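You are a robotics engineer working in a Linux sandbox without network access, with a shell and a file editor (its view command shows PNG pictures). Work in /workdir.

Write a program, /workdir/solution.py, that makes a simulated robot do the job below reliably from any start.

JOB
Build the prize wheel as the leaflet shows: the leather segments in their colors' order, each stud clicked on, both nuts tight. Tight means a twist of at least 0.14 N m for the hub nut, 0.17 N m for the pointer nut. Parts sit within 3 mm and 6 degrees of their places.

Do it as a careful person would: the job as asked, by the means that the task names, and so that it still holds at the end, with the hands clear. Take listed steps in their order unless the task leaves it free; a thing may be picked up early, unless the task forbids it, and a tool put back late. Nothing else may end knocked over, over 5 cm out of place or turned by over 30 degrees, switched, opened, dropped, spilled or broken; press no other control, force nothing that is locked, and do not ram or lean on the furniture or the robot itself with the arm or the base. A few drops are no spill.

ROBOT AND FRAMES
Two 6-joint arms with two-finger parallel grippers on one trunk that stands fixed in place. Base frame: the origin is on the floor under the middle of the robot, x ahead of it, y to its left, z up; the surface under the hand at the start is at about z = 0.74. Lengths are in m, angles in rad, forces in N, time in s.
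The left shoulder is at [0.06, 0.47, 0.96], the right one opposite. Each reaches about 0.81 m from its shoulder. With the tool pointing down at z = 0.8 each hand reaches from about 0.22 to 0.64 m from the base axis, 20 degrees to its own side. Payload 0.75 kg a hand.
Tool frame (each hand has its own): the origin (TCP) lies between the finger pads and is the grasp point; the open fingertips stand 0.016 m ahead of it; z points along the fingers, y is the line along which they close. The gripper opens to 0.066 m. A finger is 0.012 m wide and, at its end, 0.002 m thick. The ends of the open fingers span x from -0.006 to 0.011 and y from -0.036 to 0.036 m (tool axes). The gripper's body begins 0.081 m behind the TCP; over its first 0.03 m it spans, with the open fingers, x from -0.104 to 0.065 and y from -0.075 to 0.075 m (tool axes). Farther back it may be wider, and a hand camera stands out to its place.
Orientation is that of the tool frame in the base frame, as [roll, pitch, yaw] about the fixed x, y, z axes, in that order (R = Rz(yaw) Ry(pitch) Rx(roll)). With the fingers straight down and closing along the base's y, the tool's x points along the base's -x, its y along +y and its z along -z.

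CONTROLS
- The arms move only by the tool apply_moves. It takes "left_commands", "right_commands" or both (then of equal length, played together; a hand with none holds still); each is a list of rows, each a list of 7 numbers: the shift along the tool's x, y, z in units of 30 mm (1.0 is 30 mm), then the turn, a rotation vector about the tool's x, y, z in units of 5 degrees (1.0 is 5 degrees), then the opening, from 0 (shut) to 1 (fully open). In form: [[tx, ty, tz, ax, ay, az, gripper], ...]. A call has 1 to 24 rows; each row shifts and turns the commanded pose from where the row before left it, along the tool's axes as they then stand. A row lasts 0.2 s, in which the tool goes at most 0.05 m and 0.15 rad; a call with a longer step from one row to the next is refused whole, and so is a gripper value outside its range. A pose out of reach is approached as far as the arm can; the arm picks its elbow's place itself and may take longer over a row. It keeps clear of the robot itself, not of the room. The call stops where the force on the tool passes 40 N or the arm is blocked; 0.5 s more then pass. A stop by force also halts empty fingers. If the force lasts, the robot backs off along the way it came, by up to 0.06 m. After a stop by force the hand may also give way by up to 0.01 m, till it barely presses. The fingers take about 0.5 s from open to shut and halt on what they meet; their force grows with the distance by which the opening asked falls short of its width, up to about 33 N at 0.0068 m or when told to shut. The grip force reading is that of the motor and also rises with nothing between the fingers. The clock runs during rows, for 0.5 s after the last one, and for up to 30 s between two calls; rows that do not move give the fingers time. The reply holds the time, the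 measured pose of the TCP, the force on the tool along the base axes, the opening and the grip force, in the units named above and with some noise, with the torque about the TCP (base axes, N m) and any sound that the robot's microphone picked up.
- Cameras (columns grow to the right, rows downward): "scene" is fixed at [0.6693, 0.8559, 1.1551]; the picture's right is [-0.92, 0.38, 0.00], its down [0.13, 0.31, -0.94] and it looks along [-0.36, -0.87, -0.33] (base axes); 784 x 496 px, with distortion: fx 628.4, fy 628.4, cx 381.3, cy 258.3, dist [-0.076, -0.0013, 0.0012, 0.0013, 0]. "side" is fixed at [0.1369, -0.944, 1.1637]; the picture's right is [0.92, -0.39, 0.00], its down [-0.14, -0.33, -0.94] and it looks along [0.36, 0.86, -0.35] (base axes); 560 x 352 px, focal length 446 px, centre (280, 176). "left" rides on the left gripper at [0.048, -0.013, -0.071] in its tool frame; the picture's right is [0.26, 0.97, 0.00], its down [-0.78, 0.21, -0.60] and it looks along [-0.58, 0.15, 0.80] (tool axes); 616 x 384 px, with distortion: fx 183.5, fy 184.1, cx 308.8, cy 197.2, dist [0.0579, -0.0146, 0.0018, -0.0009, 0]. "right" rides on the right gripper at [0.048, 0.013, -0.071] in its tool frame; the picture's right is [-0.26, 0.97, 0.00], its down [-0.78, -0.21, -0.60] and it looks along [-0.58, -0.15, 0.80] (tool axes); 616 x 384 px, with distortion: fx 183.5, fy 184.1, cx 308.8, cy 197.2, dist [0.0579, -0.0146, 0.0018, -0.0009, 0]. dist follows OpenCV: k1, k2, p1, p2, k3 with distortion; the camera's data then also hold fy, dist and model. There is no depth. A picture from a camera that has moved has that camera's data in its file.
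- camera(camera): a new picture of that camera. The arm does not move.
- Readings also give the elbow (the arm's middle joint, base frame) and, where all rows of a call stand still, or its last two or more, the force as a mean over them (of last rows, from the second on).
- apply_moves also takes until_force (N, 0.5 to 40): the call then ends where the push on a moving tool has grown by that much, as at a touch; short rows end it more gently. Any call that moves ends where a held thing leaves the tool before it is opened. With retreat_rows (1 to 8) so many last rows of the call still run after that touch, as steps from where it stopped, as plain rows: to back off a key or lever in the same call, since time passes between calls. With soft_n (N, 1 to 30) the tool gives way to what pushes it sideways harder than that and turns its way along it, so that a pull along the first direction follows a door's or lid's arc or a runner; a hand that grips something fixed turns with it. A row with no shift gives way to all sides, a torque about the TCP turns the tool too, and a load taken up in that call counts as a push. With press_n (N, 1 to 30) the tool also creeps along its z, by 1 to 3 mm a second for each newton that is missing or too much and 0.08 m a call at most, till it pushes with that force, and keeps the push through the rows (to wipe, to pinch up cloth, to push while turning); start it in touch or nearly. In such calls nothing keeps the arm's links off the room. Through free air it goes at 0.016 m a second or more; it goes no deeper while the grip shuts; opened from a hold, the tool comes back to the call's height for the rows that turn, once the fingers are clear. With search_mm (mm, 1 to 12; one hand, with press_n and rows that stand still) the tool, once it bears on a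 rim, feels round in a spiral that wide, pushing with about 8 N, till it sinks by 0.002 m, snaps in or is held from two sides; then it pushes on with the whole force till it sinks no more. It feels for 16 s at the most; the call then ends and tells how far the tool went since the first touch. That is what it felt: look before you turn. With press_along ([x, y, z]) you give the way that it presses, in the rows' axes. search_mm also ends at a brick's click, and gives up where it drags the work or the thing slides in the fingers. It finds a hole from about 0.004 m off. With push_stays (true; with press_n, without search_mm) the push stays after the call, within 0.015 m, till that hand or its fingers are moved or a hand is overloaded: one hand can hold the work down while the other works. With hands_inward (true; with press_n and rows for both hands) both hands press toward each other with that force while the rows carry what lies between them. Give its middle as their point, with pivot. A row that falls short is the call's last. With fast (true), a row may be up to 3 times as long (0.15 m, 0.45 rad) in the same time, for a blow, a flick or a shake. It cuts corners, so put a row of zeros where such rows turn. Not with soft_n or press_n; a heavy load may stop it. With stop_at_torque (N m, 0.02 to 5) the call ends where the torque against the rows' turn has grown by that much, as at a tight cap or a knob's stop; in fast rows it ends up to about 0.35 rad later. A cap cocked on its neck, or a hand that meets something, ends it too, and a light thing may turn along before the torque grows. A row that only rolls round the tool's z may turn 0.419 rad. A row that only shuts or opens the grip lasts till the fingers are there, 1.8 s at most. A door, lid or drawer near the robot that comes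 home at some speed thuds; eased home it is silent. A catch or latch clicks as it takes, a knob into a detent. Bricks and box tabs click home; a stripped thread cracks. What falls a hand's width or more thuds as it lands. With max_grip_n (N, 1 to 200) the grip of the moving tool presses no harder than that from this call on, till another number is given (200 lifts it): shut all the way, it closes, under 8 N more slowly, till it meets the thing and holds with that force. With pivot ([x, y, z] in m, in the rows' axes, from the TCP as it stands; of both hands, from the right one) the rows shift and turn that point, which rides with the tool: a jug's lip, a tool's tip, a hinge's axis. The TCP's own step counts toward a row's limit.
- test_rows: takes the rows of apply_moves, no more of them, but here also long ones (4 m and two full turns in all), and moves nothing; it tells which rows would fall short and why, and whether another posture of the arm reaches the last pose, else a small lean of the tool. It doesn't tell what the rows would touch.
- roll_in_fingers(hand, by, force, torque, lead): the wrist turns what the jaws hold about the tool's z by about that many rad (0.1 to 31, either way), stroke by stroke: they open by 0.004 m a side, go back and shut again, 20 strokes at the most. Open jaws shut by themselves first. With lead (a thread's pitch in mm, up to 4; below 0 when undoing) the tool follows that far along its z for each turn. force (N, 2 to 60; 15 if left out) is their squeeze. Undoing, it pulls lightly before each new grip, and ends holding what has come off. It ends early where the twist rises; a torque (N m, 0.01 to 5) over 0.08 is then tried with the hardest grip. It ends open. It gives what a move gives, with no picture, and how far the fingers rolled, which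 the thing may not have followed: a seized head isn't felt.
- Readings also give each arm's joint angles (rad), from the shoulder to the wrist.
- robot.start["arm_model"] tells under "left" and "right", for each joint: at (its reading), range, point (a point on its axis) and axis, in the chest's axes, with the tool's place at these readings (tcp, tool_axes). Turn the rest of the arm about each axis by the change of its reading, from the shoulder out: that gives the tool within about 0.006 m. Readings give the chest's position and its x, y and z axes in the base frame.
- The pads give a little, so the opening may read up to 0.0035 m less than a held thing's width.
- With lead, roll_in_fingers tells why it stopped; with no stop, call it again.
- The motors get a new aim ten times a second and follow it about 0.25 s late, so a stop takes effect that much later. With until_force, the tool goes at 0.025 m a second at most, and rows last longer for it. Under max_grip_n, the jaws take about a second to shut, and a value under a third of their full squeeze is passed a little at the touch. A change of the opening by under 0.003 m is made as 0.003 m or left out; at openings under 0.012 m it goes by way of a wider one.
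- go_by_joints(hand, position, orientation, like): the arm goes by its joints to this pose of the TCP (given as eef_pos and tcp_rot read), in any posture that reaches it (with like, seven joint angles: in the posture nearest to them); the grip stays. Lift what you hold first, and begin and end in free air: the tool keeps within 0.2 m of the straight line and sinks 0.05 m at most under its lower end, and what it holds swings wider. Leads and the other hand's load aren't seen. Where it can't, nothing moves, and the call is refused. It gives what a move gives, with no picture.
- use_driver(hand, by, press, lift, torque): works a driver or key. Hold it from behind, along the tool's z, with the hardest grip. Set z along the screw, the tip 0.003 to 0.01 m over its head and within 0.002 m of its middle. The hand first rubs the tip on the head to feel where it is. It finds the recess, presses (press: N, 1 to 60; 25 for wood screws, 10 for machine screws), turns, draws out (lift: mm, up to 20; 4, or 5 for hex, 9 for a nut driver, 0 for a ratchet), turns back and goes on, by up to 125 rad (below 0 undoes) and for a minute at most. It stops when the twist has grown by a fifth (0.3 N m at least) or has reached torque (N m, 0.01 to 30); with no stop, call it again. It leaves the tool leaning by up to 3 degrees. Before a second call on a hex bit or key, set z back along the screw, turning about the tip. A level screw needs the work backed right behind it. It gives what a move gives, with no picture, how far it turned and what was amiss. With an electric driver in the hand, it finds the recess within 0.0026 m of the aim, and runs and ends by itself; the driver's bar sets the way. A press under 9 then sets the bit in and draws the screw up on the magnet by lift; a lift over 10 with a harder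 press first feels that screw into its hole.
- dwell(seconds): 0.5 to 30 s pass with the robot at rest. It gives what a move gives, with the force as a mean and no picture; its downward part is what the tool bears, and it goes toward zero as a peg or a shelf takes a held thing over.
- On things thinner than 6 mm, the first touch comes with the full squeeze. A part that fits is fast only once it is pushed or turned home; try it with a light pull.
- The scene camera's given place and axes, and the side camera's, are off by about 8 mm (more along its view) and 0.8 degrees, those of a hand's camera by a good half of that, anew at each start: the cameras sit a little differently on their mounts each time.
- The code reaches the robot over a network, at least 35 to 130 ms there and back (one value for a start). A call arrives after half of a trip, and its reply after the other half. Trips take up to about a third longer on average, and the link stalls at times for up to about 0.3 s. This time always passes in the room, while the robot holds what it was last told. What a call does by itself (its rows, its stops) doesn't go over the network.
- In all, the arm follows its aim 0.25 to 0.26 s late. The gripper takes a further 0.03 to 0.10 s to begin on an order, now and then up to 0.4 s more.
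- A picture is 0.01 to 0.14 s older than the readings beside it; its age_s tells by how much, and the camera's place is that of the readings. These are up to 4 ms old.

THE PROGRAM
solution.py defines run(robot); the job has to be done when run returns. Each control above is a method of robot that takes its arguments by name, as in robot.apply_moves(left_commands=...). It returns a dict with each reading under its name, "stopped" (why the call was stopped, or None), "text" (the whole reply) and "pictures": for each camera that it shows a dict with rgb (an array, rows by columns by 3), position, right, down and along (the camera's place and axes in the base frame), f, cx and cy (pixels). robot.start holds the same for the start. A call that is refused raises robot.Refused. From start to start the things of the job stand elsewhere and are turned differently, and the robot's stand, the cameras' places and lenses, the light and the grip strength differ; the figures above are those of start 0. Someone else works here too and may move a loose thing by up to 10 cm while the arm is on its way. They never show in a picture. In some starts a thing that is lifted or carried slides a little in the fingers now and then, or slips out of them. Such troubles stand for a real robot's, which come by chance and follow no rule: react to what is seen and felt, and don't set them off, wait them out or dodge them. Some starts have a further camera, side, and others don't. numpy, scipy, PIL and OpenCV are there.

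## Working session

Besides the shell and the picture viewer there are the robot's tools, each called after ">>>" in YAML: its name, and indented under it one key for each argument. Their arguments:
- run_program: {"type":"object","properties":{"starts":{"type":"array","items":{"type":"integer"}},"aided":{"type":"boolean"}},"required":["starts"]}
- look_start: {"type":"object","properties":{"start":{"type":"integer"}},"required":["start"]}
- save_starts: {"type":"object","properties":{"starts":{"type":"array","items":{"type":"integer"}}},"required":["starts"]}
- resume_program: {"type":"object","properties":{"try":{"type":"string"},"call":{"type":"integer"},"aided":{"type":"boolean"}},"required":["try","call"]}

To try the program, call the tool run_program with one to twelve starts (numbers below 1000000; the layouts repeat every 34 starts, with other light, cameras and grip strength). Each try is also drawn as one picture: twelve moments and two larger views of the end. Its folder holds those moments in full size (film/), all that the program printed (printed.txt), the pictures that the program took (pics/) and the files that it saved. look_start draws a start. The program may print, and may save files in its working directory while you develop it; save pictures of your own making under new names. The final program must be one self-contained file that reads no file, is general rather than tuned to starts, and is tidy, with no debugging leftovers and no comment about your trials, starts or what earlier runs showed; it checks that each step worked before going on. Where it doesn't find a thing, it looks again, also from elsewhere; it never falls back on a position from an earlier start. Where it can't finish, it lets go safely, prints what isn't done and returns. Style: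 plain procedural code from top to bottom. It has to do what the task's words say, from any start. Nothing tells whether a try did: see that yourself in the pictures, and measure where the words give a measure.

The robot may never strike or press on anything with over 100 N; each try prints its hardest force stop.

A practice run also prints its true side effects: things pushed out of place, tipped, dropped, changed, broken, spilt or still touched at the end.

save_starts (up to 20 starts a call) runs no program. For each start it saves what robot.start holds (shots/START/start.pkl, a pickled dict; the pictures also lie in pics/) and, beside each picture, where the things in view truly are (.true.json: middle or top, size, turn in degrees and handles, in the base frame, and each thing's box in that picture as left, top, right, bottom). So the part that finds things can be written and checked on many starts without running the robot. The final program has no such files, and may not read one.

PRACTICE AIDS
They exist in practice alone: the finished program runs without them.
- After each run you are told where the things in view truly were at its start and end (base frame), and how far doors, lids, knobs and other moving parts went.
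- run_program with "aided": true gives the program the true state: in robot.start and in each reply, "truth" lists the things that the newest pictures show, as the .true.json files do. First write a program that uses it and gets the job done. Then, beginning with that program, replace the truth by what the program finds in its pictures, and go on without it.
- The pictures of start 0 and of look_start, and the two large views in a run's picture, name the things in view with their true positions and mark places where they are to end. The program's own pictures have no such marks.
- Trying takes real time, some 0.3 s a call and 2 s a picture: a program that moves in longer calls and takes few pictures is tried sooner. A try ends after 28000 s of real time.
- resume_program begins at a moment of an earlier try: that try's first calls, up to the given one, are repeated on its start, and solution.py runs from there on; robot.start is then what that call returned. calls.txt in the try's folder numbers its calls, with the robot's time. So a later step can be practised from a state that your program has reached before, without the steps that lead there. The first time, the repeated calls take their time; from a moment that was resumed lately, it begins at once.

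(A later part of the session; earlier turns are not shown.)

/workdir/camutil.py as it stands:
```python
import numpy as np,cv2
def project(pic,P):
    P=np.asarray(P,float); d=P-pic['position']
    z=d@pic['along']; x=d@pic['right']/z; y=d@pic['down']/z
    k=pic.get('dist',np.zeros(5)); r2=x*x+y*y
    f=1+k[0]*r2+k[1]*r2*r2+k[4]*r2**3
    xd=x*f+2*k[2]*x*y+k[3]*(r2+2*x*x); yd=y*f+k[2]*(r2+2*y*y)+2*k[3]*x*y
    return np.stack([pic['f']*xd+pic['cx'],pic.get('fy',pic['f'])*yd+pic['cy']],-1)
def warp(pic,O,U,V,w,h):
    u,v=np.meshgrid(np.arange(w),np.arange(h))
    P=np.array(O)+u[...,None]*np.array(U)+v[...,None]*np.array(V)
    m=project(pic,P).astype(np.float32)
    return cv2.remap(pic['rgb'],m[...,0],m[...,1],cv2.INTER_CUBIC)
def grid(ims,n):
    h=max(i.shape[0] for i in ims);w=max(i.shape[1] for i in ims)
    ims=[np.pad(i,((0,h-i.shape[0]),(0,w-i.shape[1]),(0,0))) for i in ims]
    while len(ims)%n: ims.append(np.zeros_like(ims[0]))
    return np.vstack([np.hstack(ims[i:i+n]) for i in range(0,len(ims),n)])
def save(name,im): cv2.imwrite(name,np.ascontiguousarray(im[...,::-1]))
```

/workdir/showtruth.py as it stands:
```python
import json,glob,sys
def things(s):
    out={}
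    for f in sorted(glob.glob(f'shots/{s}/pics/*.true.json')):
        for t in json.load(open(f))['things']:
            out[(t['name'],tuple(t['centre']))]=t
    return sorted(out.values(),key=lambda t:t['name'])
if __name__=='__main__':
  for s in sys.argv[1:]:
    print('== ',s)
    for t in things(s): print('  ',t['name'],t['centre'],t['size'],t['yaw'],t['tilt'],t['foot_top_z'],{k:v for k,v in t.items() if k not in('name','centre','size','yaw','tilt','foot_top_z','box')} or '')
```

```bash
cd /workdir; cat src/c_edges.py src/d_search.py src/e_survey.py
```

```text
# ---------------------------------------------------------------- fitting shapes to pictures

def make_view(hand, picture):
    """A picture without its distortion, with the arm's state when it was taken."""
    lens = np.array([[picture['f'], 0, picture['cx']], [0, picture.get('fy', picture['f']), picture['cy']], [0, 0, 1]])
    maps = cv2.initUndistortRectifyMap(lens, np.asarray(picture.get('dist', np.zeros(5)), float), None, lens,
                                       picture['rgb'].shape[1::-1], cv2.CV_32FC1)
    rgb = cv2.remap(picture['rgb'].astype(np.float32), *maps, cv2.INTER_CUBIC, borderMode=cv2.BORDER_REPLICATE)
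    inside = cv2.remap(np.ones(rgb.shape[:2], np.uint8), *maps, cv2.INTER_NEAREST)
    tool = inverse(hand.shoulder) @ camera_reading(picture) @ inverse(hand.mount)
    return Record(hand=hand, joints=joints_for(hand.side, tool), opening=hand.opening, lens=lens,
                  rgb=cv2.GaussianBlur(rgb, (0, 0), 0.5), inside=cv2.erode(inside, np.ones((5, 5)), borderValue=0) > 0,
                  colours=None)


def enter(view):
    """Puts the arm of the estimate where it was for a view."""
    set_joints(view.hand, view.joints)
    view.hand.opening = view.opening


def project(view, points):
    """The pixels of points that are given in the camera's axes."""
    return (points / np.maximum(points[..., 2:], 1e-3)) @ view.lens[:2].T


def finger_frames(tool, opening):
    return [tool @ pose(side * opening / 2 * Y, np.diag([1, side, 1])) for side in (1, -1)]


def blockers(view, skip=()):
    """The fingers and all known things, as shapes and frames in the camera's axes."""
    to_camera = inverse(place(view.hand.camera))
    found = [(FINGER, frame) for frame in finger_frames(inverse(view.hand.camera.local), view.opening)]
    return found + [(thing.shape, to_camera @ place(thing)) for thing in world.things.values() if thing not in skip]


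def near_rays(eye, rays, ball):
    along = np.clip(rays @ (ball.middle - eye) / np.square(rays).sum(1), 0, 1)
    return norm(eye + along[:, None] * rays - ball.middle) < ball.radius + 3 * MM


def hidden(points, bodies, margin):
    """Which points the bodies, grown by a margin, hide from the camera."""
    result = np.zeros(len(points), bool)
    for shape, frame in bodies:
        eye, rays = -frame[:3, 3] @ frame[:3, :3], points @ frame[:3, :3]
        if not near_rays(eye, rays, shape).any():
            continue
        for hull in shape.hulls:
            near = near_rays(eye, rays, hull)
            slope = rays[near] @ hull.planes[:, :3].T + 1e-12
            reach = (margin - hull.planes[:, 3] - hull.planes[:, :3] @ eye) / slope
            result[near] |= np.where(slope < 0, reach, 0).max(1) < np.where(slope > 0, reach, 1).min(1).clip(max=0.995)
    return result


def visible_edges(view, shape, frame, others):
    """Points along the edges of a shape that the view shows, and the edges' directions."""
    eye = -frame[:3, 3] @ frame[:3, :3]
    facing = np.einsum('ej,ekj->ek', eye - shape.ends[:, 0], shape.normals) > 0
    ends = shape.ends[(facing[:, 0] != facing[:, 1]) | (facing[:, 0] & shape.sharp)]
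    span = ends[:, 1] - ends[:, 0]
    lengths = norm(np.cross(span, ends[:, 0] - eye)) / norm(ends - eye).prod(1) * view.lens[0, 0]
    totals = np.cumsum(lengths)
    stations = np.arange(0.5, totals[-1], max(1.5, totals[-1] / 600))
    edge = np.searchsorted(totals, stations)
    points = ends[edge, 1] - span[edge] * ((totals[edge] - stations) / lengths[edge])[:, None]
    seen = carry(frame, points)
    column, row = np.clip(project(view, seen).round(), 0, np.array(view.inside.shape[::-1]) - 1).astype(int).T
    keep = view.inside[row, column] & (seen[:, 2] > 0.02)
    own = ~hidden(seen, [(shape, frame)], -0.15 * MM)
    keep &= own
    keep[keep] = ~hidden(seen[keep], others, 0.0)
    return points[keep], span[edge][keep], keep.sum() / max(own.sum(), 1)


def find_edges(view, pixels, across, reach):
    """How far along `across` the picture has an edge near each pixel, and how strong it is."""
    steps = np.arange(-reach - 1, reach + 1.01, 0.5)
    line = pixels[:, None] + steps[:, None] * across[:, None]
    along = (across @ [[0, 1], [-1, 0]])[:, None]
    profile = sum(cv2.remap(view.rgb, (line + shift * along).astype(np.float32), None, cv2.INTER_CUBIC,
                            borderMode=cv2.BORDER_REPLICATE) for shift in (-0.8, 0, 0.8)) / 3
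    slope = norm(profile[:, 2:] - profile[:, :-2])
    before, here, after = slope[:, :-2], slope[:, 1:-1], slope[:, 2:]
    merit = ((here >= before) & (here > after)) * np.minimum(here, 40) * np.exp(-1.5 * (steps[2:-2] / reach) ** 2)
    best = np.arange(len(pixels)), merit.argmax(1)
    bend = np.minimum(before[best] - 2 * here[best] + after[best], -1e-6)
    offset = np.clip(0.25 * (before[best] - after[best]) / bend, -0.5, 0.5)
    return steps[2:-2][best[1]] + offset, here[best] * (merit[best] > 0)


def fit_shape(view, shape, frame, expected, doubt, others, reaches):
    """Moves a shape, given in the camera's axes, onto the picture's edges; doubt is expected's covariance."""
    stiffness = np.linalg.inv(doubt + 1e-12 * np.eye(6))
    for reach in reaches:
        points, spans, shown = visible_edges(view, shape, frame, others)
        if len(points) < 10:
            return None
        seen = carry(frame, points)
        pixels = project(view, seen)
        tangents = project(view, carry(frame, points + 1e-3 * spans)) - pixels
        across = tangents @ [[0, 1], [-1, 0]] / (norm(tangents)[:, None] + 1e-12)
        offsets, strengths = find_edges(view, pixels, across, reach)
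        pull = (across @ view.lens[:2] - (across * pixels).sum(1)[:, None] * Z) / seen[:, 2:] @ frame[:3, :3]
        rows, step = np.c_[pull, np.cross(points, pull)], np.zeros(6)
        for _ in range(4):
            weights = np.minimum(strengths / 20, 1) ** 2 / (1 + ((offsets - rows @ step) / (0.35 * reach)) ** 2)
            weights *= 1 / (0.3 * reach) ** 2 / (3 + len(points) / 40)
            step = np.linalg.solve(rows.T @ (rows * weights[:, None]) + stiffness,
                                   rows.T @ (weights * offsets) + stiffness @ gap(frame, expected))
        frame, offsets = nudge(frame, step), offsets - rows @ step
    packed = np.linalg.qr(np.c_[rows, offsets] * np.sqrt(weights)[:, None], mode='r')[:6]
    score = np.mean(np.minimum(strengths / 12, 1) / (1 + (offsets / 0.8) ** 4))
    return Record(frame=frame, rows=packed[:, :6], misses=packed[:, 6], score=score, shown=shown, count=len(points))


def absorb(view, thing, sighting):
    """Lets the filter learn from a fitted shape, unless it contradicts what is known."""
    camera = view.hand.camera
    expected = inverse(place(camera)) @ place(thing)
    period = 2 * np.pi / thing.shape.symmetry if thing.shape.symmetry else 1e-3
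    turn = pose(rotation=spin(round(heading((inverse(sighting.frame) @ expected)[:, 0]) / period) * period * Z))
    rows = sighting.rows @ adjoint(turn) @ relative_sway(thing, camera)
    misses = sighting.misses - sighting.rows @ adjoint(turn) @ gap(sighting.frame @ turn, expected)
    surprise = misses @ np.linalg.solve(rows @ world.covariance @ rows.T + np.eye(6), misses)
    if surprise < 60:
        correct(rows, misses)
    return surprise < 60


def track(view, thing, tries=1):
    """Fits a known thing where it is expected. Tells whether the view bears it out, or None if it can't tell."""
    expected = inverse(place(view.hand.camera)) @ place(thing)
    rows = relative_sway(thing, view.hand.camera)
    doubt = rows @ world.covariance @ rows.T
    others = blockers(view, [thing])
    points, _, shown = visible_edges(view, thing.shape, expected, others)
    if len(points) < 15 or shown < 0.3 and len(points) < 80:
        return None
    sizes, axes = np.linalg.eigh(doubt)
    steps = (axes * np.sqrt(sizes.clip(0))).T[::-1]
    pixels = project(view, carry(expected, points))
    moves = [np.percentile(norm(project(view, carry(nudge(expected, step), points)) - pixels), 80) for step in steps]
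    reaches = [reach for reach in (9, 6, 4) if reach < 2.5 * norm(moves)] + [3, 2, 1.5]
    starts = [expected] + [nudge(expected, way * steps[k]) for k in np.argsort(moves)[::-1] for way in (1.5, -1.5)]
    fits = [fit_shape(view, thing.shape, start, expected, doubt, others, reaches) for start in starts[:tries]]
    best = max(filter(None, fits), key=lambda fit: fit.score, default=None)
    thing.score = best.score if best else 0
    return bool(best and best.score > 0.55 and absorb(view, thing, best))


# ---------------------------------------------------------------- finding parts by their colour

# Brightness, red over green and green over blue, as logarithms relative to the mat: mean and Cholesky factor.
COLOURS = {
    'mat': ((-0.01, 0.00, 0.00), (0.097, -0.001, 0.015, 0.001, -0.001, 0.015)),
    'wood': ((0.03, 0.29, 0.48), (0.171, -0.032, 0.035, -0.047, 0.049, 0.054)),
    'slate': ((-0.57, -0.04, 0.04), (0.362, 0.035, 0.033, 0.023, -0.001, 0.021)),
    'brown': ((-0.51, 0.39, 0.41), (0.318, -0.008, 0.070, -0.002, 0.106, 0.058)),
    'silver': ((-0.01, 0.09, 0.07), (0.482, -0.006, 0.068, 0.028, 0.027, 0.033)),
    'brass': ((-0.54, 0.29, 0.59), (0.416, -0.052, 0.126, -0.100, 0.247, 0.101)),
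    'orange': ((-0.33, 0.73, 0.57), (0.383, -0.065, 0.113, -0.042, 0.174, 0.087)),
    'red': ((-0.72, 1.09, 0.12), (0.390, -0.131, 0.205, 0.019, 0.021, 0.036)),
    'green': ((-0.64, -0.38, 0.45), (0.387, 0.083, 0.103, -0.031, -0.071, 0.041)),
    'black': ((-1.10, 0.14, 0.08), (0.442, 0.003, 0.045, 0.027, 0.021, 0.036)),
    'yellow': ((-0.40, 0.36, 1.24), (0.294, -0.013, 0.028, -0.130, 0.173, 0.203)),
    'blue': ((-0.53, -0.23, -0.34), (0.341, 0.064, 0.088, 0.043, 0.066, 0.034)),
    'cream': ((0.16, 0.17, 0.28), (0.311, -0.008, 0.036, -0.001, 0.017, 0.025)),
}


def colour_map(view):
    """The name of each pixel's colour."""
    if view.colours is None:
        tones = np.log(cv2.GaussianBlur(view.rgb, (0, 0), 0.6).clip(0) + 8) @ np.float32(
            [[1 / 3, 1, 0], [1 / 3, -1, 1], [1 / 3, 0, -1]])
        bluish = tones[(abs(tones[..., 1] + 0.035) < 0.06) & (abs(tones[..., 2] + 0.09) < 0.055) & view.inside]
        bluish = bluish[bluish[:, 0] > 4.4]
        if len(bluish) > 1500:
            view.hand.mat_tone = np.median(bluish[bluish[:, 0] > np.percentile(bluish[:, 0], 80) - 0.2], 0)
        tones -= np.float32(view.hand.mat_tone)
        glaring = view.rgb[..., 0] > 245
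        tones[glaring, 0] = 0.2
        tones[glaring, 1] = np.maximum(tones[glaring, 1], 0.6 * tones[glaring, 2])
        costs = []
        for mean, spread in COLOURS.values():
            factor = np.zeros((3, 3), np.float32)
            factor[np.tril_indices(3)] = spread
            scaled = (tones - np.float32(mean)) @ np.linalg.inv(factor).T
            costs.append(np.einsum('ijk,ijk->ij', scaled, scaled) / 2 + np.log(factor.diagonal()).sum())
        view.colours = np.argmin(costs, 0).astype(np.uint8)
    return view.colours


def paint(view, shape, frame, canvas, corner=(0, 0)):
    """Fills a shape's silhouette into a part of the picture."""
    for hull in shape.hulls:
        seen = carry(frame, hull.points)
        if seen[:, 2].max() > 0.01:
            pixels = (project(view, seen) - corner).clip(-8000, 8000)
            cv2.fillConvexPoly(canvas, cv2.convexHull((pixels * 4).astype(np.int32)), 1, cv2.LINE_8, 2)
    return canvas


def spot(view, pixels, height):
    """Where the rays of pixels meet a level plane, and how deep in the picture that is."""
    camera = place(view.hand.camera)
    rays = (pixels - view.lens[:2, 2]) / view.lens.diagonal()[:2] @ camera[:3, :2].T + camera[:3, 2]
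    depth = (height - camera[2, 3]) / np.minimum(rays[..., 2], -1e-3)
    return camera[:3, 3] + depth[..., None] * rays, depth


def pixel_grid(view):
    return np.dstack(np.indices(view.inside.shape, np.float32)[::-1])


def disk(size):
    return cv2.getStructuringElement(cv2.MORPH_ELLIPSE, (size, size))


def on_mat(points, margin=0.0):
    """Whether points lie over the mat, at least a margin inside its edge."""
    return (abs(carry(inverse(place(world.things['mat'])), points)[..., :2]) < MAT_SIZE / 2 - margin).all(-1)


def floor_height(point):
    return MAT if 'mat' not in world.things or on_mat(point) else TABLE


def in_work_area(points):
    """Leaves out the floor beyond the table and the leaflet."""
    inside = (points[..., 0] > 0.17) & (points[..., 0] < 0.82) & (abs(points[..., 1]) < 0.78)
    if 'mat' in world.things:
        offset = points - place(world.things['mat'])[:3, 3]
        inside &= (offset[..., 0] < MAT_SIZE[0] / 2 + 0.015) | (abs(offset[..., 1]) > 0.25)
    return inside


def stances(kind, tumbled):
    """The ways in which a part may rest, as rotations."""
    symmetry = SHAPES[kind].symmetry
    yaws = np.arange(0, 360 / symmetry, 15) * DEG if symmetry else [0]
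    found = [spin(yaw * Z) for yaw in yaws]
    if tumbled:
        found += [spin(yaw * Z) @ spin(90 * DEG * Y) for yaw in np.arange(0, 360, 22.5) * DEG] + [spin(np.pi * X)]
    return found


def rested(shape, rotation, point):
    """The pose of a shape that lies with its middle over a point."""
    position = point - rotation @ shape.middle
    position[2] = floor_height(point) - (shape.points @ rotation[2]).min()
    return pose(position, rotation)


def resting_doubt(shape, frame):
    """The covariance of a part's pose that its resting on the mat or the table leaves."""
    outline = carry(frame, shape.points)
    if 'mat' not in world.things:
        height, tilt = 5 * MM, 0.03
    elif on_mat(carry(frame, shape.middle), 6 * MM) or not on_mat(outline, -4 * MM).any():
        height, tilt = 0.3 * MM, 0.003
    else:
        height, tilt = 6 * MM, 0.15
    axes = adjoint(inverse(frame) @ pose(carry(frame, shape.middle)))
    return axes @ np.diag(np.square([0.03, 0.03, height, tilt, tilt, 0.4])) @ axes.T


def cover_blob(view, shape, rotation, point, blob, free, corner):
    """Slides a shape's silhouette onto a patch of colour. Gives how well they agree, and the pose."""
    to_camera = inverse(place(view.hand.camera))
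    for _ in range(4):
        frame = rested(shape, rotation, point)
        full = paint(view, shape, to_camera @ frame, np.zeros_like(blob), corner)
        size = 2 * int(2 + 0.15 * np.sqrt(np.count_nonzero(full))) + 1
        near = cv2.dilate(full, np.ones((size, size))) & blob
        own, other = cv2.moments(full & free), cv2.moments(near)
        if min(own['m00'], other['m00']) < 12:
            return 0.0, frame
        centres = np.array([[m['m10'] / m['m00'], m['m01'] / m['m00']] for m in (own, other)]) + corner
        point = point + np.diff(spot(view, centres, carry(frame, shape.middle)[2])[0], axis=0)[0]
    shared = np.count_nonzero(full & near)
    return shared / (own['m00'] + other['m00'] - shared), frame


def search(view, kind, colour, skip=(), tumbled=False, around=None):
    """The sightings of a kind of part that the view holds, apart from things that are known."""
    shape, camera = SHAPES[kind], place(view.hand.camera)
    others = blockers(view, list(skip) + [world.things.get('mat')])
    taken = (~view.inside).astype(np.uint8)
    for body in others:
        paint(view, *body, taken)
    free = 1 - cv2.dilate(taken, disk(3))
    ground, depth = spot(view, pixel_grid(view), MAT + shape.height / 2)
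    blob = (colour_map(view) == list(COLOURS).index(colour)).astype(np.uint8)
    blob = cv2.morphologyEx(cv2.morphologyEx(blob, cv2.MORPH_OPEN, np.ones((2, 2))), cv2.MORPH_CLOSE, disk(5)) & free
    scale = view.lens[0, 0] / depth
    thickness = cv2.distanceTransform(blob, cv2.DIST_L2, 5) / scale
    cores = (thickness > 0.28 * np.ptp(shape.points, axis=0)[:2].min()) & in_work_area(ground)
    cores &= norm(ground - camera[:3, 3]) < 1.7 * (camera[2, 3] - MAT)
    if around is not None:
        cores &= norm(ground[..., :2] - around[0][:2]) < around[1]
    count, labels, stats, _ = cv2.connectedComponentsWithStats(cores.astype(np.uint8))
    found = []
    for label in range(1, count):
        left, top, wide, high, _ = stats[label]
        rows, columns = np.nonzero(labels[top:top + high, left:left + wide] == label)
        deepest = thickness[top + rows, left + columns].argmax()
        row, column = top + rows[deepest], left + columns[deepest]
        if thickness[row, column] > 1.5 * shape.radius:
            continue
        span = int(3 * shape.radius * scale[row, column])
        corner = np.maximum([column - span, row - span], 0)
        window = np.s_[corner[1]:row + span, corner[0]:column + span]
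        covers = [cover_blob(view, shape, rotation, ground[row, column], blob[window], free[window], corner)
                  for rotation in stances(kind, tumbled)]
        for overlap, frame in sorted(covers, key=lambda cover: -cover[0])[:4]:
            if overlap > 0.5:
                start, resting = inverse(camera) @ frame, resting_doubt(shape, frame)
                rows = adjoint(inverse(frame)) @ sway(view.hand.camera)
                reaches = [r for r in (12, 9, 6, 4) if r < 0.3 * shape.radius * scale[row, column]] + [3, 2, 2, 1.5]
                fit = fit_shape(view, shape, start, start, resting + rows @ world.covariance @ rows.T, others, reaches)
                if fit and fit.shown > 0.4:
                    fit.view, fit.overlap, fit.rest, fit.label = view, overlap, frame, label
                    fit.point = carry(camera @ fit.frame, shape.middle)
                    fit.merit = fit.score + 0.5 * overlap + 0.2 * fit.shown
                    found.append(fit)
    return sorted(found, key=lambda fit: -fit.merit)


SEGMENTS = ('blue', 'cream', 'red', 'green', 'black', 'yellow')
STUDS = tuple(f'stud {number}' for number in range(1, 7))
PARTS = {'plinth': ('plinth', 'slate'), 'disc': ('disc', 'brown'), **{name: ('segment', name) for name in SEGMENTS},
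         'cover': ('cover', 'silver'), 'bush': ('bush', 'silver'), 'arrow': ('arrow', 'orange'),
         'post': ('post', 'brown'), 'hub nut': ('hub nut', 'black'), 'pointer nut': ('pointer nut', 'brass'),
         **{name: ('stud', 'brass') for name in STUDS}}


def find_camera_mount(views):
    """Learns how a camera sits on its gripper from the fingers in its pictures."""
    view = Record(**vars(views[0]))
    view.rgb = np.percentile([other.rgb for other in views], 75, axis=0).astype(np.float32)
    camera, sides = view.hand.camera, finger_frames(np.eye(4), view.opening)
    blades = solid([carry(side, BLADE * MM) / MM for side in sides])
    blades.sharp[:] = False
    for reaches in ((24, 18, 12, 9, 6, 4), (4, 3, 2, 1.5)):
        tool = inverse(camera.local)
        rows = relative_sway(view.hand.wobble, camera)
        roots = [(solid([KNUCKLE * [1.1, 1, 1], FINGER_ROOT]), tool @ side) for side in sides]
        if reaches[0] > 4:
            fit = Record(frame=tool)
        fit = fit_shape(view, blades, fit.frame, tool, rows @ world.covariance @ rows.T, roots, reaches)
    if fit.score > 0.6:
        correct(0.5 * fit.rows @ rows, 0.5 * (fit.misses - fit.rows @ gap(fit.frame, tool)))
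    return fit.score


def find_mat(views):
    cell, seen = 4 * MM, np.zeros((250, 400), np.uint8)
    for view in views:
        enter(view)
        ground = spot(view, pixel_grid(view), MAT)[0]
        blue = cv2.erode(((colour_map(view) == 0) & view.inside).astype(np.uint8), disk(3)) > 0
        near = norm(ground - place(view.hand.camera)[:3, 3]) < 0.45
        cells = ((ground[blue & near & in_work_area(ground), :2] + [0, 0.8]) / cell).astype(int)
        seen[cells[:, 0], cells[:, 1]] = 1
    seen = cv2.morphologyEx(cv2.morphologyEx(seen, cv2.MORPH_CLOSE, disk(3)), cv2.MORPH_OPEN, disk(5))
    if not seen.any():
        raise Trouble('the mat is not to be seen')
    corners = (cv2.boxPoints(cv2.minAreaRect(cv2.findNonZero(seen)))[:, ::-1] + 0.5) * cell - [0, 0.8]
    short = min(corners[1] - corners[0], corners[2] - corners[1], key=norm)
    mat = put_thing('mat', 'mat', pose([*corners.mean(0), TABLE], spin(wrap(heading(short), np.pi) * Z)),
                    np.diag(np.square([5 * MM, 5 * MM, 0.1 * MM, 1e-4, 1e-4, 0.01])))
    for view in views:
        enter(view)
        track(view, mat)


def find_part(name, views, tumbled=False, around=None, skip=()):
    """Searches views for a part and enters it where it shows best. Tells whether it was found."""
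    kind, colour = PARTS[name]
    skip = [world.things.get(name), *skip]
    found = []
    for view in views:
        enter(view)
        best_of_patch = {fit.label: fit for fit in reversed(search(view, kind, colour, skip, tumbled, around))}
        found += [fit for fit in best_of_patch.values() if fit.score > 0.6]
    groups = [sorted((fit for fit in found if norm(fit.point - first.point) < doubt_of_place(first)),
                     key=lambda fit: -fit.merit) for first in found]
    group = max(groups, key=lambda fits: fits[0].merit + 0.1 * (fits[1].merit if fits[1:] else 0), default=None)
    if group is None or group[0].merit < 1.2:
        return False
    thing = put_thing(name, kind, group[0].rest, resting_doubt(SHAPES[kind], group[0].rest))
    for fit in group:
        if fit.merit > 1.2:
            enter(fit.view)
            absorb(fit.view, thing, fit)
    return True


def doubt_of_place(fit):
    return 0.012 if 'mat' in world.things else 0.05


def study(views):
    """Works out the arms' errors, the mat and all parts from a round of pictures."""
    for hand in world.hands.values():
        find_camera_mount([view for view in views if view.hand is hand])
    for name, (kind, _) in PARTS.items():
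        if kind not in ('stud', 'hub nut', 'pointer nut'):
            find_part(name, views)
    find_mat(views)
    for name, (kind, _) in PARTS.items():
        find_part(name, views, tumbled=kind == 'stud')
```

```bash
cd /workdir; cat src/f_motion.py src/g_plan.py src/h_handling.py; cat exp_stud.py
```

```text
# ---------------------------------------------------------------- moving an arm

FULL_OPENING = 0.066
TRAVEL_HEIGHT = 0.878
JOINT_PLAY = np.array([4, 12, 6, 2, 3, 3]) * 1e-3


def begin_motion(robot):
    world.robot = robot
    for hand in world.hands.values():
        hand.command, hand.lag, hand.slack, hand.grip = hand.joints, np.zeros(6), np.zeros(6), 1.0


def joints_at(hand, tool):
    """The joint readings at which the tool truly has a pose."""
    return joints_for(hand.side, inverse(place(hand.parent)) @ tool, LINKS + hand.errors[6:]) - hand.errors[:6]


def tool_at(hand, joints):
    return place(hand.parent) @ chain(hand.side, joints + hand.errors[:6], LINKS + hand.errors[6:])[0]


def reachable(hand, tool, stretch=0.0):
    joints = joints_at(hand, tool)
    return (joints > JOINT_RANGE[0] - stretch * (np.arange(6) == 2)).all() and (joints < JOINT_RANGE[1]).all()


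def take_reply(hand, reply):
    hand.opening, hand.reply = reply[hand.name + '_grip_width'], reply
    set_joints(hand, joints_for(hand.side, inverse(hand.shoulder) @ tool_reading(reply, hand.name)))
    if 'commanded pose is now the measured one' in reply['text']:
        hand.command, hand.slack = hand.joints, np.zeros(6)


def drive(hand, path, touching=False, **options):
    """Sends the arm's aim through a list of joint angles, and learns how the arm lags behind it."""
    rows = []
    for joints in path:
        start, frame = hand.command, chain(hand.side, hand.command)[0]
        whole = gap(frame, chain(hand.side, joints)[0])
        count = int(max(norm(whole[:3]) / 0.04, norm(whole[3:]) / 0.13, abs(joints - start).max() / 0.16)) + 1
        for share in np.arange(1, count + 1) / count:
            before, frame = frame, chain(hand.side, start + share * (joints - start))[0]
            rows.append([*(gap(before, frame) / np.repeat([0.03, 5 * DEG], 3)).tolist(), float(hand.grip)])
        hand.command, hand.slack = joints, np.clip(hand.slack + (joints - start) / JOINT_PLAY, -1, 1)
    for first in range(0, len(rows), 24):
        take_reply(hand, world.robot.apply_moves(**{hand.name + '_commands': rows[first:first + 24]}, **options))
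        if hand.reply['stopped']:
            return False
    if not touching:
        hand.lag = hand.joints - hand.command + JOINT_PLAY * hand.slack
    return True


def aims(hand, path):
    """The aims that make the joints follow a path in spite of their sag and friction."""
    result, before, slack = [], hand.joints, hand.slack
    for joints in path:
        slack = np.where(abs(joints - before) > 5e-4, np.sign(joints - before), slack)
        result.append(joints - hand.lag + JOINT_PLAY * slack)
        before = joints
    return result


def line(hand, start, goal, spacing=0.02):
    """Joint angles along a straight move of the tool."""
    step = gap(start, goal)
    count = int(max(norm(step[:3]) / spacing, norm(step[3:]) / 0.1)) + 1
    return [joints_at(hand, nudge(start, step * share)) for share in np.arange(1, count + 1) / count]


def follow(hand, path, **options):
    if not drive(hand, aims(hand, path), **options):
        raise Trouble(f'the {hand.name} arm was stopped: {hand.reply["stopped"]}')


def glide(hand, goal, spacing=0.02, **options):
    follow(hand, line(hand, place(hand), goal, spacing), **options)


def settle(hand, goal, tolerance=1 * MM, point=(0, 0, 0.011), tries=8):
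    """Corrects the arm until a point of the tool is where the goal has it, above all sideways."""
    for _ in range(tries):
        tool = place(hand)
        miss = carry(goal, point) - carry(tool, point)
        if norm(gap(tool, goal)[3:]) > 1.2 * DEG:
            glide(hand, goal)
        elif norm(miss * [1, 1, 0.5]) > tolerance:
            motions = adjoint(place(hand.parent)) @ hand.motions[:, :3]
            pulls = motions[:3] + np.cross(motions[3:].T, carry(tool, point)).T
            step = np.linalg.solve(pulls.T @ pulls + 1e-3 * np.eye(3), pulls.T @ miss)
            follow(hand, [hand.joints + np.r_[step, 0, 0, 0]])
        else:
            return True
    return False


def set_grip(hand, opening, **options):
    """Opens or shuts the fingers on the spot."""
    hand.grip = min(opening / FULL_OPENING, 1.0)
    stay(hand, **options)


def stay(hand, rows=1, **options):
    """A call whose rows stand still."""
    take_reply(hand, world.robot.apply_moves(**{hand.name + '_commands': [[0] * 6 + [float(hand.grip)]] * rows},
                                             **options))


def lowest(hand, tool):
    """How far down the gripper and its load reach."""
    points = [carry(tool, GRIPPER_CORNERS)]
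    if hand.held:
        points.append(carry(tool @ inverse(place(hand)) @ place(hand.held), hand.held.shape.points))
    return np.vstack(points)[:, 2].min()


def aloft(hand, tool, height=TRAVEL_HEIGHT):
    """The pose raised over all parts, and drawn toward the shoulder if it is too far out there."""
    tool = raised(tool, max(0.0, height - lowest(hand, tool)))
    inward = (hand.shoulder - tool)[:3, 3] * [1, 1, 0]
    while joints_at(hand, tool)[2] < JOINT_RANGE[0, 2] - 0.15 and norm(tool[:2, 3] - hand.shoulder[:2, 3]) > 0.3:
        tool = pose(0.005 * inward) @ tool
    return tool


def travel(hand, goal):
    """Takes the tool up, over everything and down to a goal, with the other arm out of the way."""
    for other in world.hands.values():
        if other is not hand and norm(place(other)[:3, 3] - rest_pose(other)[:3, 3]) > 0.05:
            sweep(other, rest_pose(other))
    sweep(hand, goal)


def sweep(hand, goal):
    start, end = aloft(hand, place(hand)), aloft(hand, goal)
    path = line(hand, place(hand), start, 0.035)
    twists = joints_at(hand, start)[5], joints_at(hand, end)[5]
    wrists = [carry(frame, -LINKS[2] * Z) for frame in (start, end)]
    count = int(max(norm(wrists[1] - wrists[0]) / 0.07, abs(twists[1] - twists[0]) / 0.25, 2)) + 1
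    for share in np.arange(1, count + 1) / count:
        axis = (1 - share) * start[:3, 2] + share * end[:3, 2]
        axes = tool_axes(0, np.arctan2(norm(axis[:2]), -axis[2]), heading(axis))
        joints = joints_at(hand, pose((1 - share) * wrists[0] + share * wrists[1] + LINKS[2] * axes[:, 2], axes))
        joints[5] = (1 - share) * twists[0] + share * twists[1]
        path.append(joints_at(hand, aloft(hand, tool_at(hand, joints))))
    follow(hand, path + path[-1:] + line(hand, end, goal, 0.03))


def rest_pose(hand):
    return pose([0.28, -0.5 * hand.side, 0.98], tool_axes(0))


def snap(hand):
    view = make_view(hand, world.robot.camera(camera=hand.name)['pictures'][hand.name])
    enter(view)
    return view


def outward(hand, point):
    return heading(np.asarray(point) - hand.shoulder[:3, 3])


def survey():
    """Pictures of the whole work area from both hands."""
    views = []
    for hand in world.hands.values():
        hand.grip = 1.0
        for x, y, z in ((0.29, 0.1, 0.96), (0.37, 0.06, 0.97), (0.46, 0.14, 0.96), (0.56, 0.4, 0.95),
                        (0.45, 0.44, 0.96), (0.31, 0.42, 0.96)):
            point = np.array([x, -hand.side * y - 0.05, z])
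            goals = (pose(point, tool_axes(15 * DEG * hand.side, tilt * DEG, outward(hand, point)))
                     for tilt in range(0, 45, 4))
            travel(hand, next(goal for goal in goals if reachable(hand, goal)))
            views.append(snap(hand))
    return views


# ---------------------------------------------------------------- choosing grips

PAD = np.array([3.5, 0, 11]) * MM
# Where the pads take each kind of part (mm), and the directions of closing that fit it (degrees; None for any).
GRIPS = {'plinth': ((0, 0, 40), None), 'bush': ((0, 0, 8), None), 'disc': ((0, 0, 21), None),
         'segment': ((-3.3, 0, 7), (90, 270)), 'stud': ((0, 0, 6.5), None), 'cover': ((0, 0, 8), None),
         'hub nut': ((0, 0, 12), None), 'post': ((0, 0, 36), (0, 90, 180, 270)), 'arrow': ((10, 0, 6.2), (0, 180)),
         'pointer nut': ((0, 0, 11), None)}


def skin(shape, spacing):
    """Points along all edges of a shape."""
    return np.vstack([np.linspace(*ends, int(norm(ends[1] - ends[0]) / spacing) + 2) for ends in shape.ends])


BARE_FINGER, BARE_BODY = solid([BLADE, KNUCKLE, FINGER_ROOT]), solid([BODY])
FINGER_SKIN, BODY_SKIN = skin(BARE_FINGER, 4 * MM), skin(BARE_BODY, 10 * MM)


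def distance_to(shape, frame, points):
    """How near points come to a shape, up to 2 cm."""
    points, nearest = carry(inverse(frame), points), 0.02
    for hull in shape.hulls:
        near = points[norm(points - hull.middle) < hull.radius + 0.02]
        if len(near):
            nearest = min(nearest, (near @ hull.planes[:, :3].T + hull.planes[:, 3]).max(1).min())
    return nearest


def leaflet_distance(points):
    """How near points come to the room of the leaflet, which leans back behind the mat."""
    offset = points - place(world.things['mat'])[:3, 3]
    front = MAT_SIZE[0] / 2 + 0.3 * offset[:, 2] - offset[:, 0]
    return np.maximum(front, abs(offset[:, 1]) - 0.25).min()


def room(tool, opening, skip):
    """The least distance of the gripper from other things. The floor counts as 4 mm lower than it is."""
    pieces = [(BARE_FINGER, frame, FINGER_SKIN) for frame in finger_frames(tool, opening)]
    pieces.append((BARE_BODY, tool, BODY_SKIN))
    points = np.vstack([carry(frame, spots) for _, frame, spots in pieces])
    nearest = min(points[:, 2].min() - TABLE + 4 * MM, leaflet_distance(points))
    for thing in world.things.values():
        frame = place(thing)
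        if thing.kind == 'mat':
            nearest = min(nearest, distance_to(thing.shape, raised(frame, -4 * MM), points))
        elif thing is not skip and norm((frame - tool)[:2, 3]) < thing.shape.radius + 0.22:
            corners = carry(frame, thing.shape.points)
            nearest = min(nearest, distance_to(thing.shape, frame, points),
                          *(distance_to(shape, piece, corners) for shape, piece, _ in pieces))
    return nearest


def grip_in(kind, yaw, tilt):
    """The tool's pose in a part's axes, tilted about the line along which the fingers close."""
    axes = tool_axes(yaw, tilt)
    point = np.array(GRIPS[kind][0]) * MM
    tips = (BLADE[:2] * MM - PAD) @ axes[2] + point[2]
    return pose(point - axes @ PAD + max(0, 2 * MM - tips.min()) * Z, axes)


def approach_opening(thing):
    return min(thing.shape.width + 14 * MM, FULL_OPENING)


def strain(hand, tool):
    """How awkward a pose is for the arm; infinite if it or the way up from it is out of reach."""
    if not (reachable(hand, tool) and reachable(hand, raised(tool, 0.03), 0.1)):
        return np.inf
    joints = joints_at(hand, tool)
    return 0.1 * joints[5] ** 2 + 0.5 * joints[3] ** 2 + 3 * max(0, 0.95 - joints[2])


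def plan_move(thing, targets, most_tilt=45, hands=None):
    """The best hand, grip and target with which a thing gets from where it is to one of the targets."""
    yaws = GRIPS[thing.kind][1] or range(0, 360, 15)
    start, options = place(thing), []
    for hand, tilt in itertools.product(hands or world.hands.values(), range(-most_tilt, most_tilt + 1, 5)):
        grips = [grip_in(thing.kind, yaw * DEG, tilt * DEG) for yaw in yaws]
        starts = [(strain(hand, start @ grip), grip) for grip in grips]
        starts = [(cost, grip) for cost, grip in starts if cost < np.inf]
        if starts:
            options.append((hand, tilt, starts))
    best = None
    for hand, tilt, starts in sorted(options, key=lambda option: abs(option[1])):
        base = abs(tilt) / 20
        if best and base > best.cost:
            break
        ends = {}
        for cost, grip in sorted(starts, key=lambda pair: pair[0]):
            if best and base + cost > best.cost:
                break
            cost += base + crowding(start @ grip, approach_opening(thing), thing)
            for target in targets if cost < np.inf else ():
                total = cost + strain(hand, target @ grip)
                if total < (best.cost if best else np.inf):
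                    total += crowding(target @ grip, thing.shape.width + 8 * MM, thing)
                    if total < (best.cost if best else np.inf):
                        best = Record(hand=hand, grip=grip, target=target, cost=total, tilt=tilt)
    return best


def crowding(tool, opening, thing):
    free = room(tool, opening, thing)
    return np.inf if free < 1 * MM else max(0.0, 5 - free / MM) * 0.4


def alike(kind, frame):
    """All poses in which a part looks as it does in this one."""
    count = SHAPES[kind].symmetry or 24
    return [frame @ pose(rotation=spin(2 * np.pi * k / count * Z)) for k in range(count)]


# ---------------------------------------------------------------- picking and placing

def look(hand, *things):
    """Takes a picture and fits things in it. Each thing's `seen` tells whether the picture bore it out."""
    view = snap(hand)
    for thing in things:
        thing.seen = track(view, thing)
        if thing.seen is False:
            thing.seen = track(view, thing, 7)
    return view


def backed(tool, distance):
    return tool @ pose(-distance * Z)


def over(hand, tool, height):
    """A pose above another, drawn back along the fingers as far as the arm's reach demands."""
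    ways = [raised(backed(tool, share * height), (1 - share) * height) for share in np.linspace(0, 1, 5)]
    return next((way for way in ways if reachable(hand, way, 0.1)), ways[-1])


def same_turn(frame, like):
    """A round part's pose, turned about its axis to resemble another."""
    between = inverse(frame) @ like
    return frame @ pose(rotation=spin(np.arctan2(between[1, 0] - between[0, 1], between[0, 0] + between[1, 1]) * Z))


def take(thing, plan):
    """Grips a thing and lifts it."""
    hand, first = plan.hand, place(thing)
    hand.grip = approach_opening(thing) / FULL_OPENING

    def goal():
        return (place(thing) if thing.shape.symmetry else same_turn(place(thing), first)) @ plan.grip

    travel(hand, over(hand, goal(), 0.06))
    look(hand, thing, world.things['mat'])
    if not thing.seen:
        raise Trouble(f'the {thing.name} is not where it was')
    glide(hand, over(hand, goal(), 0.022))
    look(hand, thing)
    settle(hand, over(hand, goal(), 0.018), 1.5 * MM)
    glide(hand, raised(goal(), 2 * MM))
    settle(hand, goal(), 0.8 * MM, tries=4)
    set_grip(hand, 0)
    if abs(hand.opening + 1.5 * MM - thing.shape.width) > 3.5 * MM:
        raise Trouble(f'the fingers missed the {thing.name}')
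    hang(thing, hand)
    hand.held = thing
    loosen(thing, np.r_[1.5 * MM, 1.5 * MM, 0.5 * MM, 0.01, 0.01, 0.04])
    glide(hand, over(hand, place(hand), 0.035), touching=True)
    look(hand, thing)


def let_go(hand, parent):
    """Opens the fingers and backs off. The thing then rides on the parent."""
    thing, hand.held = hand.held, None
    hang(thing, parent)
    set_grip(hand, thing.shape.width + 9 * MM)
    glide(hand, over(hand, place(hand), 0.04), touching=True)


def press(hand, newtons, **options):
    stay(hand, 2, press_n=newtons, press_along=(-place(hand)[2, :3]).tolist(), **options)


def wiggle(hand, radius, growth):
    """Stirs the arm's aim round a level spiral about where it is now."""
    centre = chain(hand.side, hand.command)[0]
    radii = np.r_[radius + growth * np.arange(17) / 17, 0]
    path = [joints_for(hand.side, pose(size * spin(k * 60 * DEG * Z)[:, 0]) @ centre) for k, size in enumerate(radii)]
    drive(hand, path, touching=True)


def shove(hand, shift):
    """Shifts the arm's aim, whatever the arm touches."""
    drive(hand, [joints_for(hand.side, pose(shift) @ chain(hand.side, hand.command)[0])], touching=True)


def thread_on(hand, base, seat, pin, entry):
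    """Lowers the held part over a pin of the base. The seat is in the base's axes, with the pin that high over it."""
    thing = hand.held
    first = place(base) @ seat

    def target():
        frame = place(base) @ seat
        return frame if thing.shape.symmetry else same_turn(frame, first)

    def goal(height):
        return raised(target(), height) @ inverse(thing.local)

    def miss():
        return (place(thing) - target())[:3, 3]

    off = lambda: np.r_[miss() * 1e3, spin_vector((place(thing) @ inverse(target()))[:3, :3]) / DEG].round(1)
    travel(hand, goal(pin + 0.03))
    look(hand, thing, base)
    log('above', thing.seen, thing.score, base.seen, base.score, off())
    glide(hand, goal(pin + 0.017))
    look(hand, thing, base)
    log('above', thing.seen, thing.score, base.seen, base.score, off())
    for height in (0.010, 0.004):
        glide(hand, goal(pin + height))
        log('down', off())
    glide(hand, goal(entry - 0.007), 0.003, touching=True)
    log('touch', off(), force(hand))
    for k in range(8):
        if miss()[2] < entry - 2.5 * MM:
            break
        shove(hand, -miss() * [1, 1, 0])
        log('shove', off(), force(hand))
        if miss()[2] < entry - 2.5 * MM:
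            break
        wiggle(hand, (2 + 0.7 * k) * MM, 0.7 * MM)
        log('wiggle', off(), force(hand))
    else:
        return miss()[2]
    for _ in range(6):
        before = miss()[2]
        shove(hand, -min(before + 3 * MM, 0.02) * Z - 0.7 * miss() * [1, 1, 0])
        log('lower', off(), force(hand))
        if miss()[2] < 1.0 * MM:
            break
    look(hand, thing, base)
    log('home', thing.seen, thing.score, base.seen, base.score, off(), truth_line([thing.name, base.name]))
    return miss()[2]
def do(name, base, seats, pin, entry, push=0):
    thing = world.things[name]
    plan = plan_move(thing, [place(base) @ s for s in seats]); hand = plan.hand
    log('PLAN', name, hand.name, plan.tilt, plan.cost)
    take(thing, plan)
    log('held', hand.opening, thing.seen, thing.score, mmdeg(gap(inverse(plan.grip), thing.local)))
    mark(name + '_held')
    loosen(world.things['disc'], [0, 0, 0, 0, 0, 0.05])
    h = thread_on(hand, base, inverse(place(base)) @ plan.target if not thing.shape.symmetry else min(seats, key=lambda s: norm(gap(place(base) @ s, plan.target))), pin, entry)
    mark(name + '_in')
    for k in range(push):
        shove(hand, -5 * MM * Z); log('push', (place(thing) - place(base) @ seats[0])[2, 3] * 1e3, force(hand))
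    if push: look(hand, thing, base); log(thing.seen, base.seen, (place(thing) - place(base) @ seats[0])[2, 3] * 1e3, truth_line(['stud', 'disc', 'blue']))
    let_go(hand, base); loosen(thing, np.r_[[0.5 * MM] * 3, 0.01, 0.01, 0.05]); look(hand, thing, base)
    log('left', thing.seen, thing.score, truth_line([name.split()[0], base.name])); mark(name)
def experiment(robot):
    load_state('/workdir/runs/013_start0/st_blue.pkl')
    for h in world.hands.values(): take_reply(h, robot.start)
    T = world.things; plinth, disc, blue = T['plinth'], T['disc'], T['blue']; hand = world.hands['right']
    loosen(disc, [0, 0, 0, 0, 0, 0.1]); blue.local = min([s @ pose([PIN_CIRCLE, 0, 7.5 * MM]) for s in alike('disc', np.eye(4))], key=lambda s: norm(gap(s, blue.local))); forget(blue, np.r_[[0.3 * MM] * 3, 0.003, 0.003, 0.01])
    for k in range(3):
        look(hand, blue, disc); log('coast', blue.seen, disc.seen, heading(place(blue)[:, 0]) / DEG, truth_line(['disc'])); robot.dwell(seconds=1); loosen(disc, [0, 0, 0, 0, 0, 0.05])
    do('stud 1', T['disc'], [blue.local @ s for s in alike('stud', pose(14 * MM * Z))], 8.5 * MM, 8.5 * MM, 5)
    do('cover', plinth, alike('cover', pose(70 * MM * Z)), 15.2 * MM, 9.2 * MM)
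```

View /workdir/start0/pics/000_scene.png

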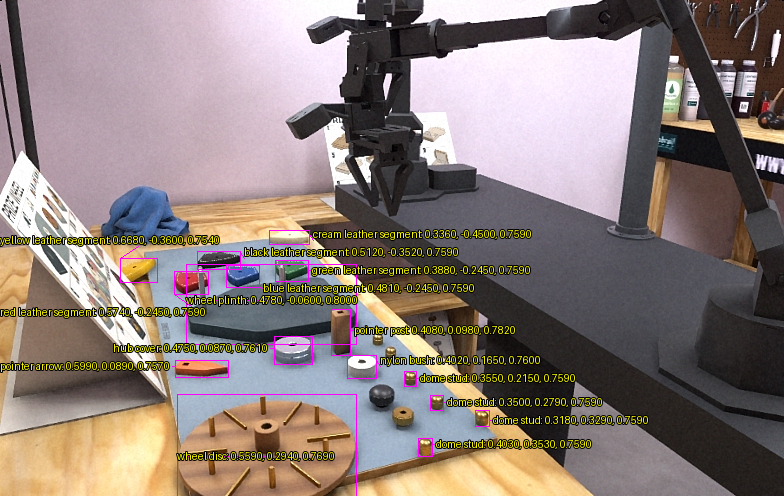

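```bash
cd /workdir; ls runs; ls v | head -50; cat t7.py; cat dev.py; cat t6.py; cat exp1.py; cat start0/pics/000_scene.true.json 2>/dev/null | head -c 1500; ls shots | tr '\n' ' '
```

```text
003_start0
004_start0
005_start0
006_start0
007_start0
007_start26
008_start35
008_start45
008_start51
008_start52
008_start54
008_start55
008_start57
008_start64
009_start0
010_start0
011_start0
012_start0
013_start0
014_start0
015_start0
016_start0
017_start0
017_start105
017_start35
017_start70
018_start105
018_start35
018_start70
019_start35
019_start70
a.png
b.png
c.png
scene_a.png
scene_b.png
import numpy as np
from showtruth import things
L=np.array([0.06,0.47]);R=np.array([0.06,-0.47])
for s in range(34):
    T=things(s);p=[t for t in T if t['name']=='wheel plinth'][0]
    a=np.radians(p['yaw']+90);u=np.array([np.cos(a),np.sin(a)]);c=np.array(p['centre'][:2])-0.0275*u;q=c+0.1254*u
    d=np.linalg.norm
    segs=sorted([(d(np.array(t['centre'][:2])-R),t) for t in T if 'segment' in t['name']],key=lambda x:-x[0])
    def f(x):
        dd,t=x;o=np.array(t['centre'][:2])-R;rel=(t['yaw']-np.degrees(np.arctan2(o[1],o[0]))+90)%180-90
        return '%s %.2f/%d%s'%(t['name'][:3],dd,rel,'t' if t['tilt'] else '')
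    lf=sorted([(d(np.array(t['centre'][:2])-L),t['name'].split()[-1]) for t in T if 'segment' not in t['name'] and 'plinth' not in t['name']])[::-1]
    print('%2d sp %.2f %5.2f R %.2f L %.2f | pin R %.2f L %.2f |'%(s,*c,d(c-R),d(c-L),d(q-R),d(q-L)),', '.join(f(x) for x in segs if x[0]>0.56),'|',' '.join('%s %.2f'%(n,x) for x,n in lf if x>0.575))
import os,glob,pickle,sys
os.environ['OMP_NUM_THREADS']='1';os.environ['OPENBLAS_NUM_THREADS']='1'
exec(compile(''.join(open(f).read() for f in sorted(glob.glob('/workdir/src/*.py'))+['/workdir/hooks.py']),'core','exec'))
cv2.setNumThreads(1)
from camutil import grid,save
np.set_printoptions(precision=3,suppress=True,linewidth=200)
START0=pickle.load(open('/workdir/shots/0/start.pkl','rb'))
def overlay(view,bodies,k=2,others=None,col=(0,255,0),im=None,gamma=1):
    if im is None: im=cv2.resize((255*(view.rgb.clip(0,255)/255)**gamma).astype(np.uint8),None,fx=k,fy=k,interpolation=cv2.INTER_CUBIC)
    for i,(shape,frame) in enumerate(bodies):
        p,_,_=visible_edges(view,shape,frame,bodies[:i]+bodies[i+1:] if others is None else others)
        for u in project(view,carry(frame,p)):
            a=np.round((u+0.5)*k-0.5).astype(int)
            if 0<=a[1]<im.shape[0] and 0<=a[0]<im.shape[1]: im[a[1],a[0]]=col
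    return im
def logview(l):
    h=world.hands[l['cam']];h.opening=l['r'][l['cam']+'_grip_width'];return make_view(h,l['pic'])
def truth_err(T,quiet=False):
    out=[]
    for t in T:
        w=t['name'].split();n=w[0] if 'segment' in w else w[-1]
        c=[x for k,x in world.things.items() if k.split()[0]==n]
        if not c: out.append(n+':MISSING');continue
        th=min(c,key=lambda x:norm(carry(place(x),x.shape.middle)-t['centre']));F=place(th);e=(carry(F,th.shape.middle)-t['centre'])*1e3
        out.append('%s(%.0f %.0f %.0f%s)'%(n,*e,' t%.0f/%d'%(lean(F)/DEG,t['tilt']) if t['tilt'] or lean(F)>2*DEG else ''))
    return ' '.join(out)
def scene(view,k=1,**kw):
    enter(view);b=blockers(view);return overlay(view,b,k,**kw)
from dev import *
D.robot=None
import glob
def show(path,k=2,crop=None):
    name,pic,truth=load_state(path);h=world.hands[name];v=make_view(h,pic);im=scene(v,k)
    return im if crop is None else im[crop[1]*k:crop[3]*k,crop[0]*k:crop[2]*k]
if __name__=='__main__':
    run=sys.argv[1]
    save('v/a.png',grid([show(f'runs/{run}/snap{int(n):03d}.pkl',2,(120,0,520,280)) for n in sys.argv[2:]],2))
def experiment(robot):
    begin_estimate(robot.start); begin_motion(robot); H = list(world.hands.values()); R = []
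    rs = np.random.RandomState(int(robot.start['left_eef_pos'][0] * 1e4))
    for h in H: sweep(h, pose([0.4, -0.3 * h.side, 0.96], tool_axes(0)))
    for h in H:
        F = h.shoulder @ chain(h.side, h.joints)[0]; h.command = h.joints.copy()
        take_reply(h, robot.go_by_joints(hand=h.name, position=F[:3, 3].tolist(), orientation=Rotation.from_matrix(F[:3, :3]).as_euler('xyz').tolist(), like=list(h.reply[h.name + '_joint angles'])))
        log(h.name, (h.joints - h.command) * 1e3)
    def both(goals, n, tag, still=0):
        cmds = {}
        for h, q in zip(H, goals):
            rows = []; frame = chain(h.side, h.command)[0]
            for s in np.arange(1, n + 1) / n:
                b, frame = frame, chain(h.side, h.command + s * (q - h.command))[0]
                rows.append([*(gap(b, frame) / np.repeat([0.03, 5 * DEG], 3)).tolist(), 1.0])
            cmds[h.name + '_commands'] = rows + [[0] * 6 + [1.0]] * still
        r = robot.apply_moves(**cmds)
        for h, q in zip(H, goals):
            d = q - h.command; h.command = q; take_reply(h, r); R.append((tag, h.name, q, d, h.joints.copy(), np.array(r[h.name + '_joint angles'])))
    def far(goals):
        n = max(max(abs(q - h.command).max() / 0.04, 1) for h, q in zip(H, goals))
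        for k in range(int(n / 20) + 1, 0, -1): both([h.command + (q - h.command) / k for h, q in zip(H, goals)], min(int(n) + 1, 22), 'far')
    for i, (d, tilt) in enumerate(((0.33, 0), (0.55, 0), (0.45, 25), (0.63, 28), (0.70, 45))):
        q0 = [joints_at(h, pose([0.06 + d * np.cos(0.45), -h.side * (0.47 - d * np.sin(0.45)), 0.95], tool_axes(h.side * 0.45 + (tilt == 0) * rs.uniform(-1.5, 1.5), tilt * DEG, h.side * 0.45))) for h in H]
        far(q0)
        for k in range(8):
            off = [rs.choice([-1, 1], 6) * 0.045 for h in H]
            both([q + o for q, o in zip(q0, off)], 3, 'out'); both(q0, 3, "rand")
        if False:
            for style, (n, still) in enumerate(((2, 0), (8, 0), (3, 3))):
                for k in range(4):
                    both([q + [0.025, -0.06, -0.025, 0.02, 0.03, 0.02] for q in q0], 2, 'up'); both(q0, n, 'rep%d_%d' % (i, style), still)
    pickle.dump(R, open('id.pkl', 'wb'))
0 1 10 11 12 13 14 15 16 17 18 19 2 20 21 22 23 24 25 26 27 28 29 3 30 31 32 33 4 5 6 7 8 9 
```

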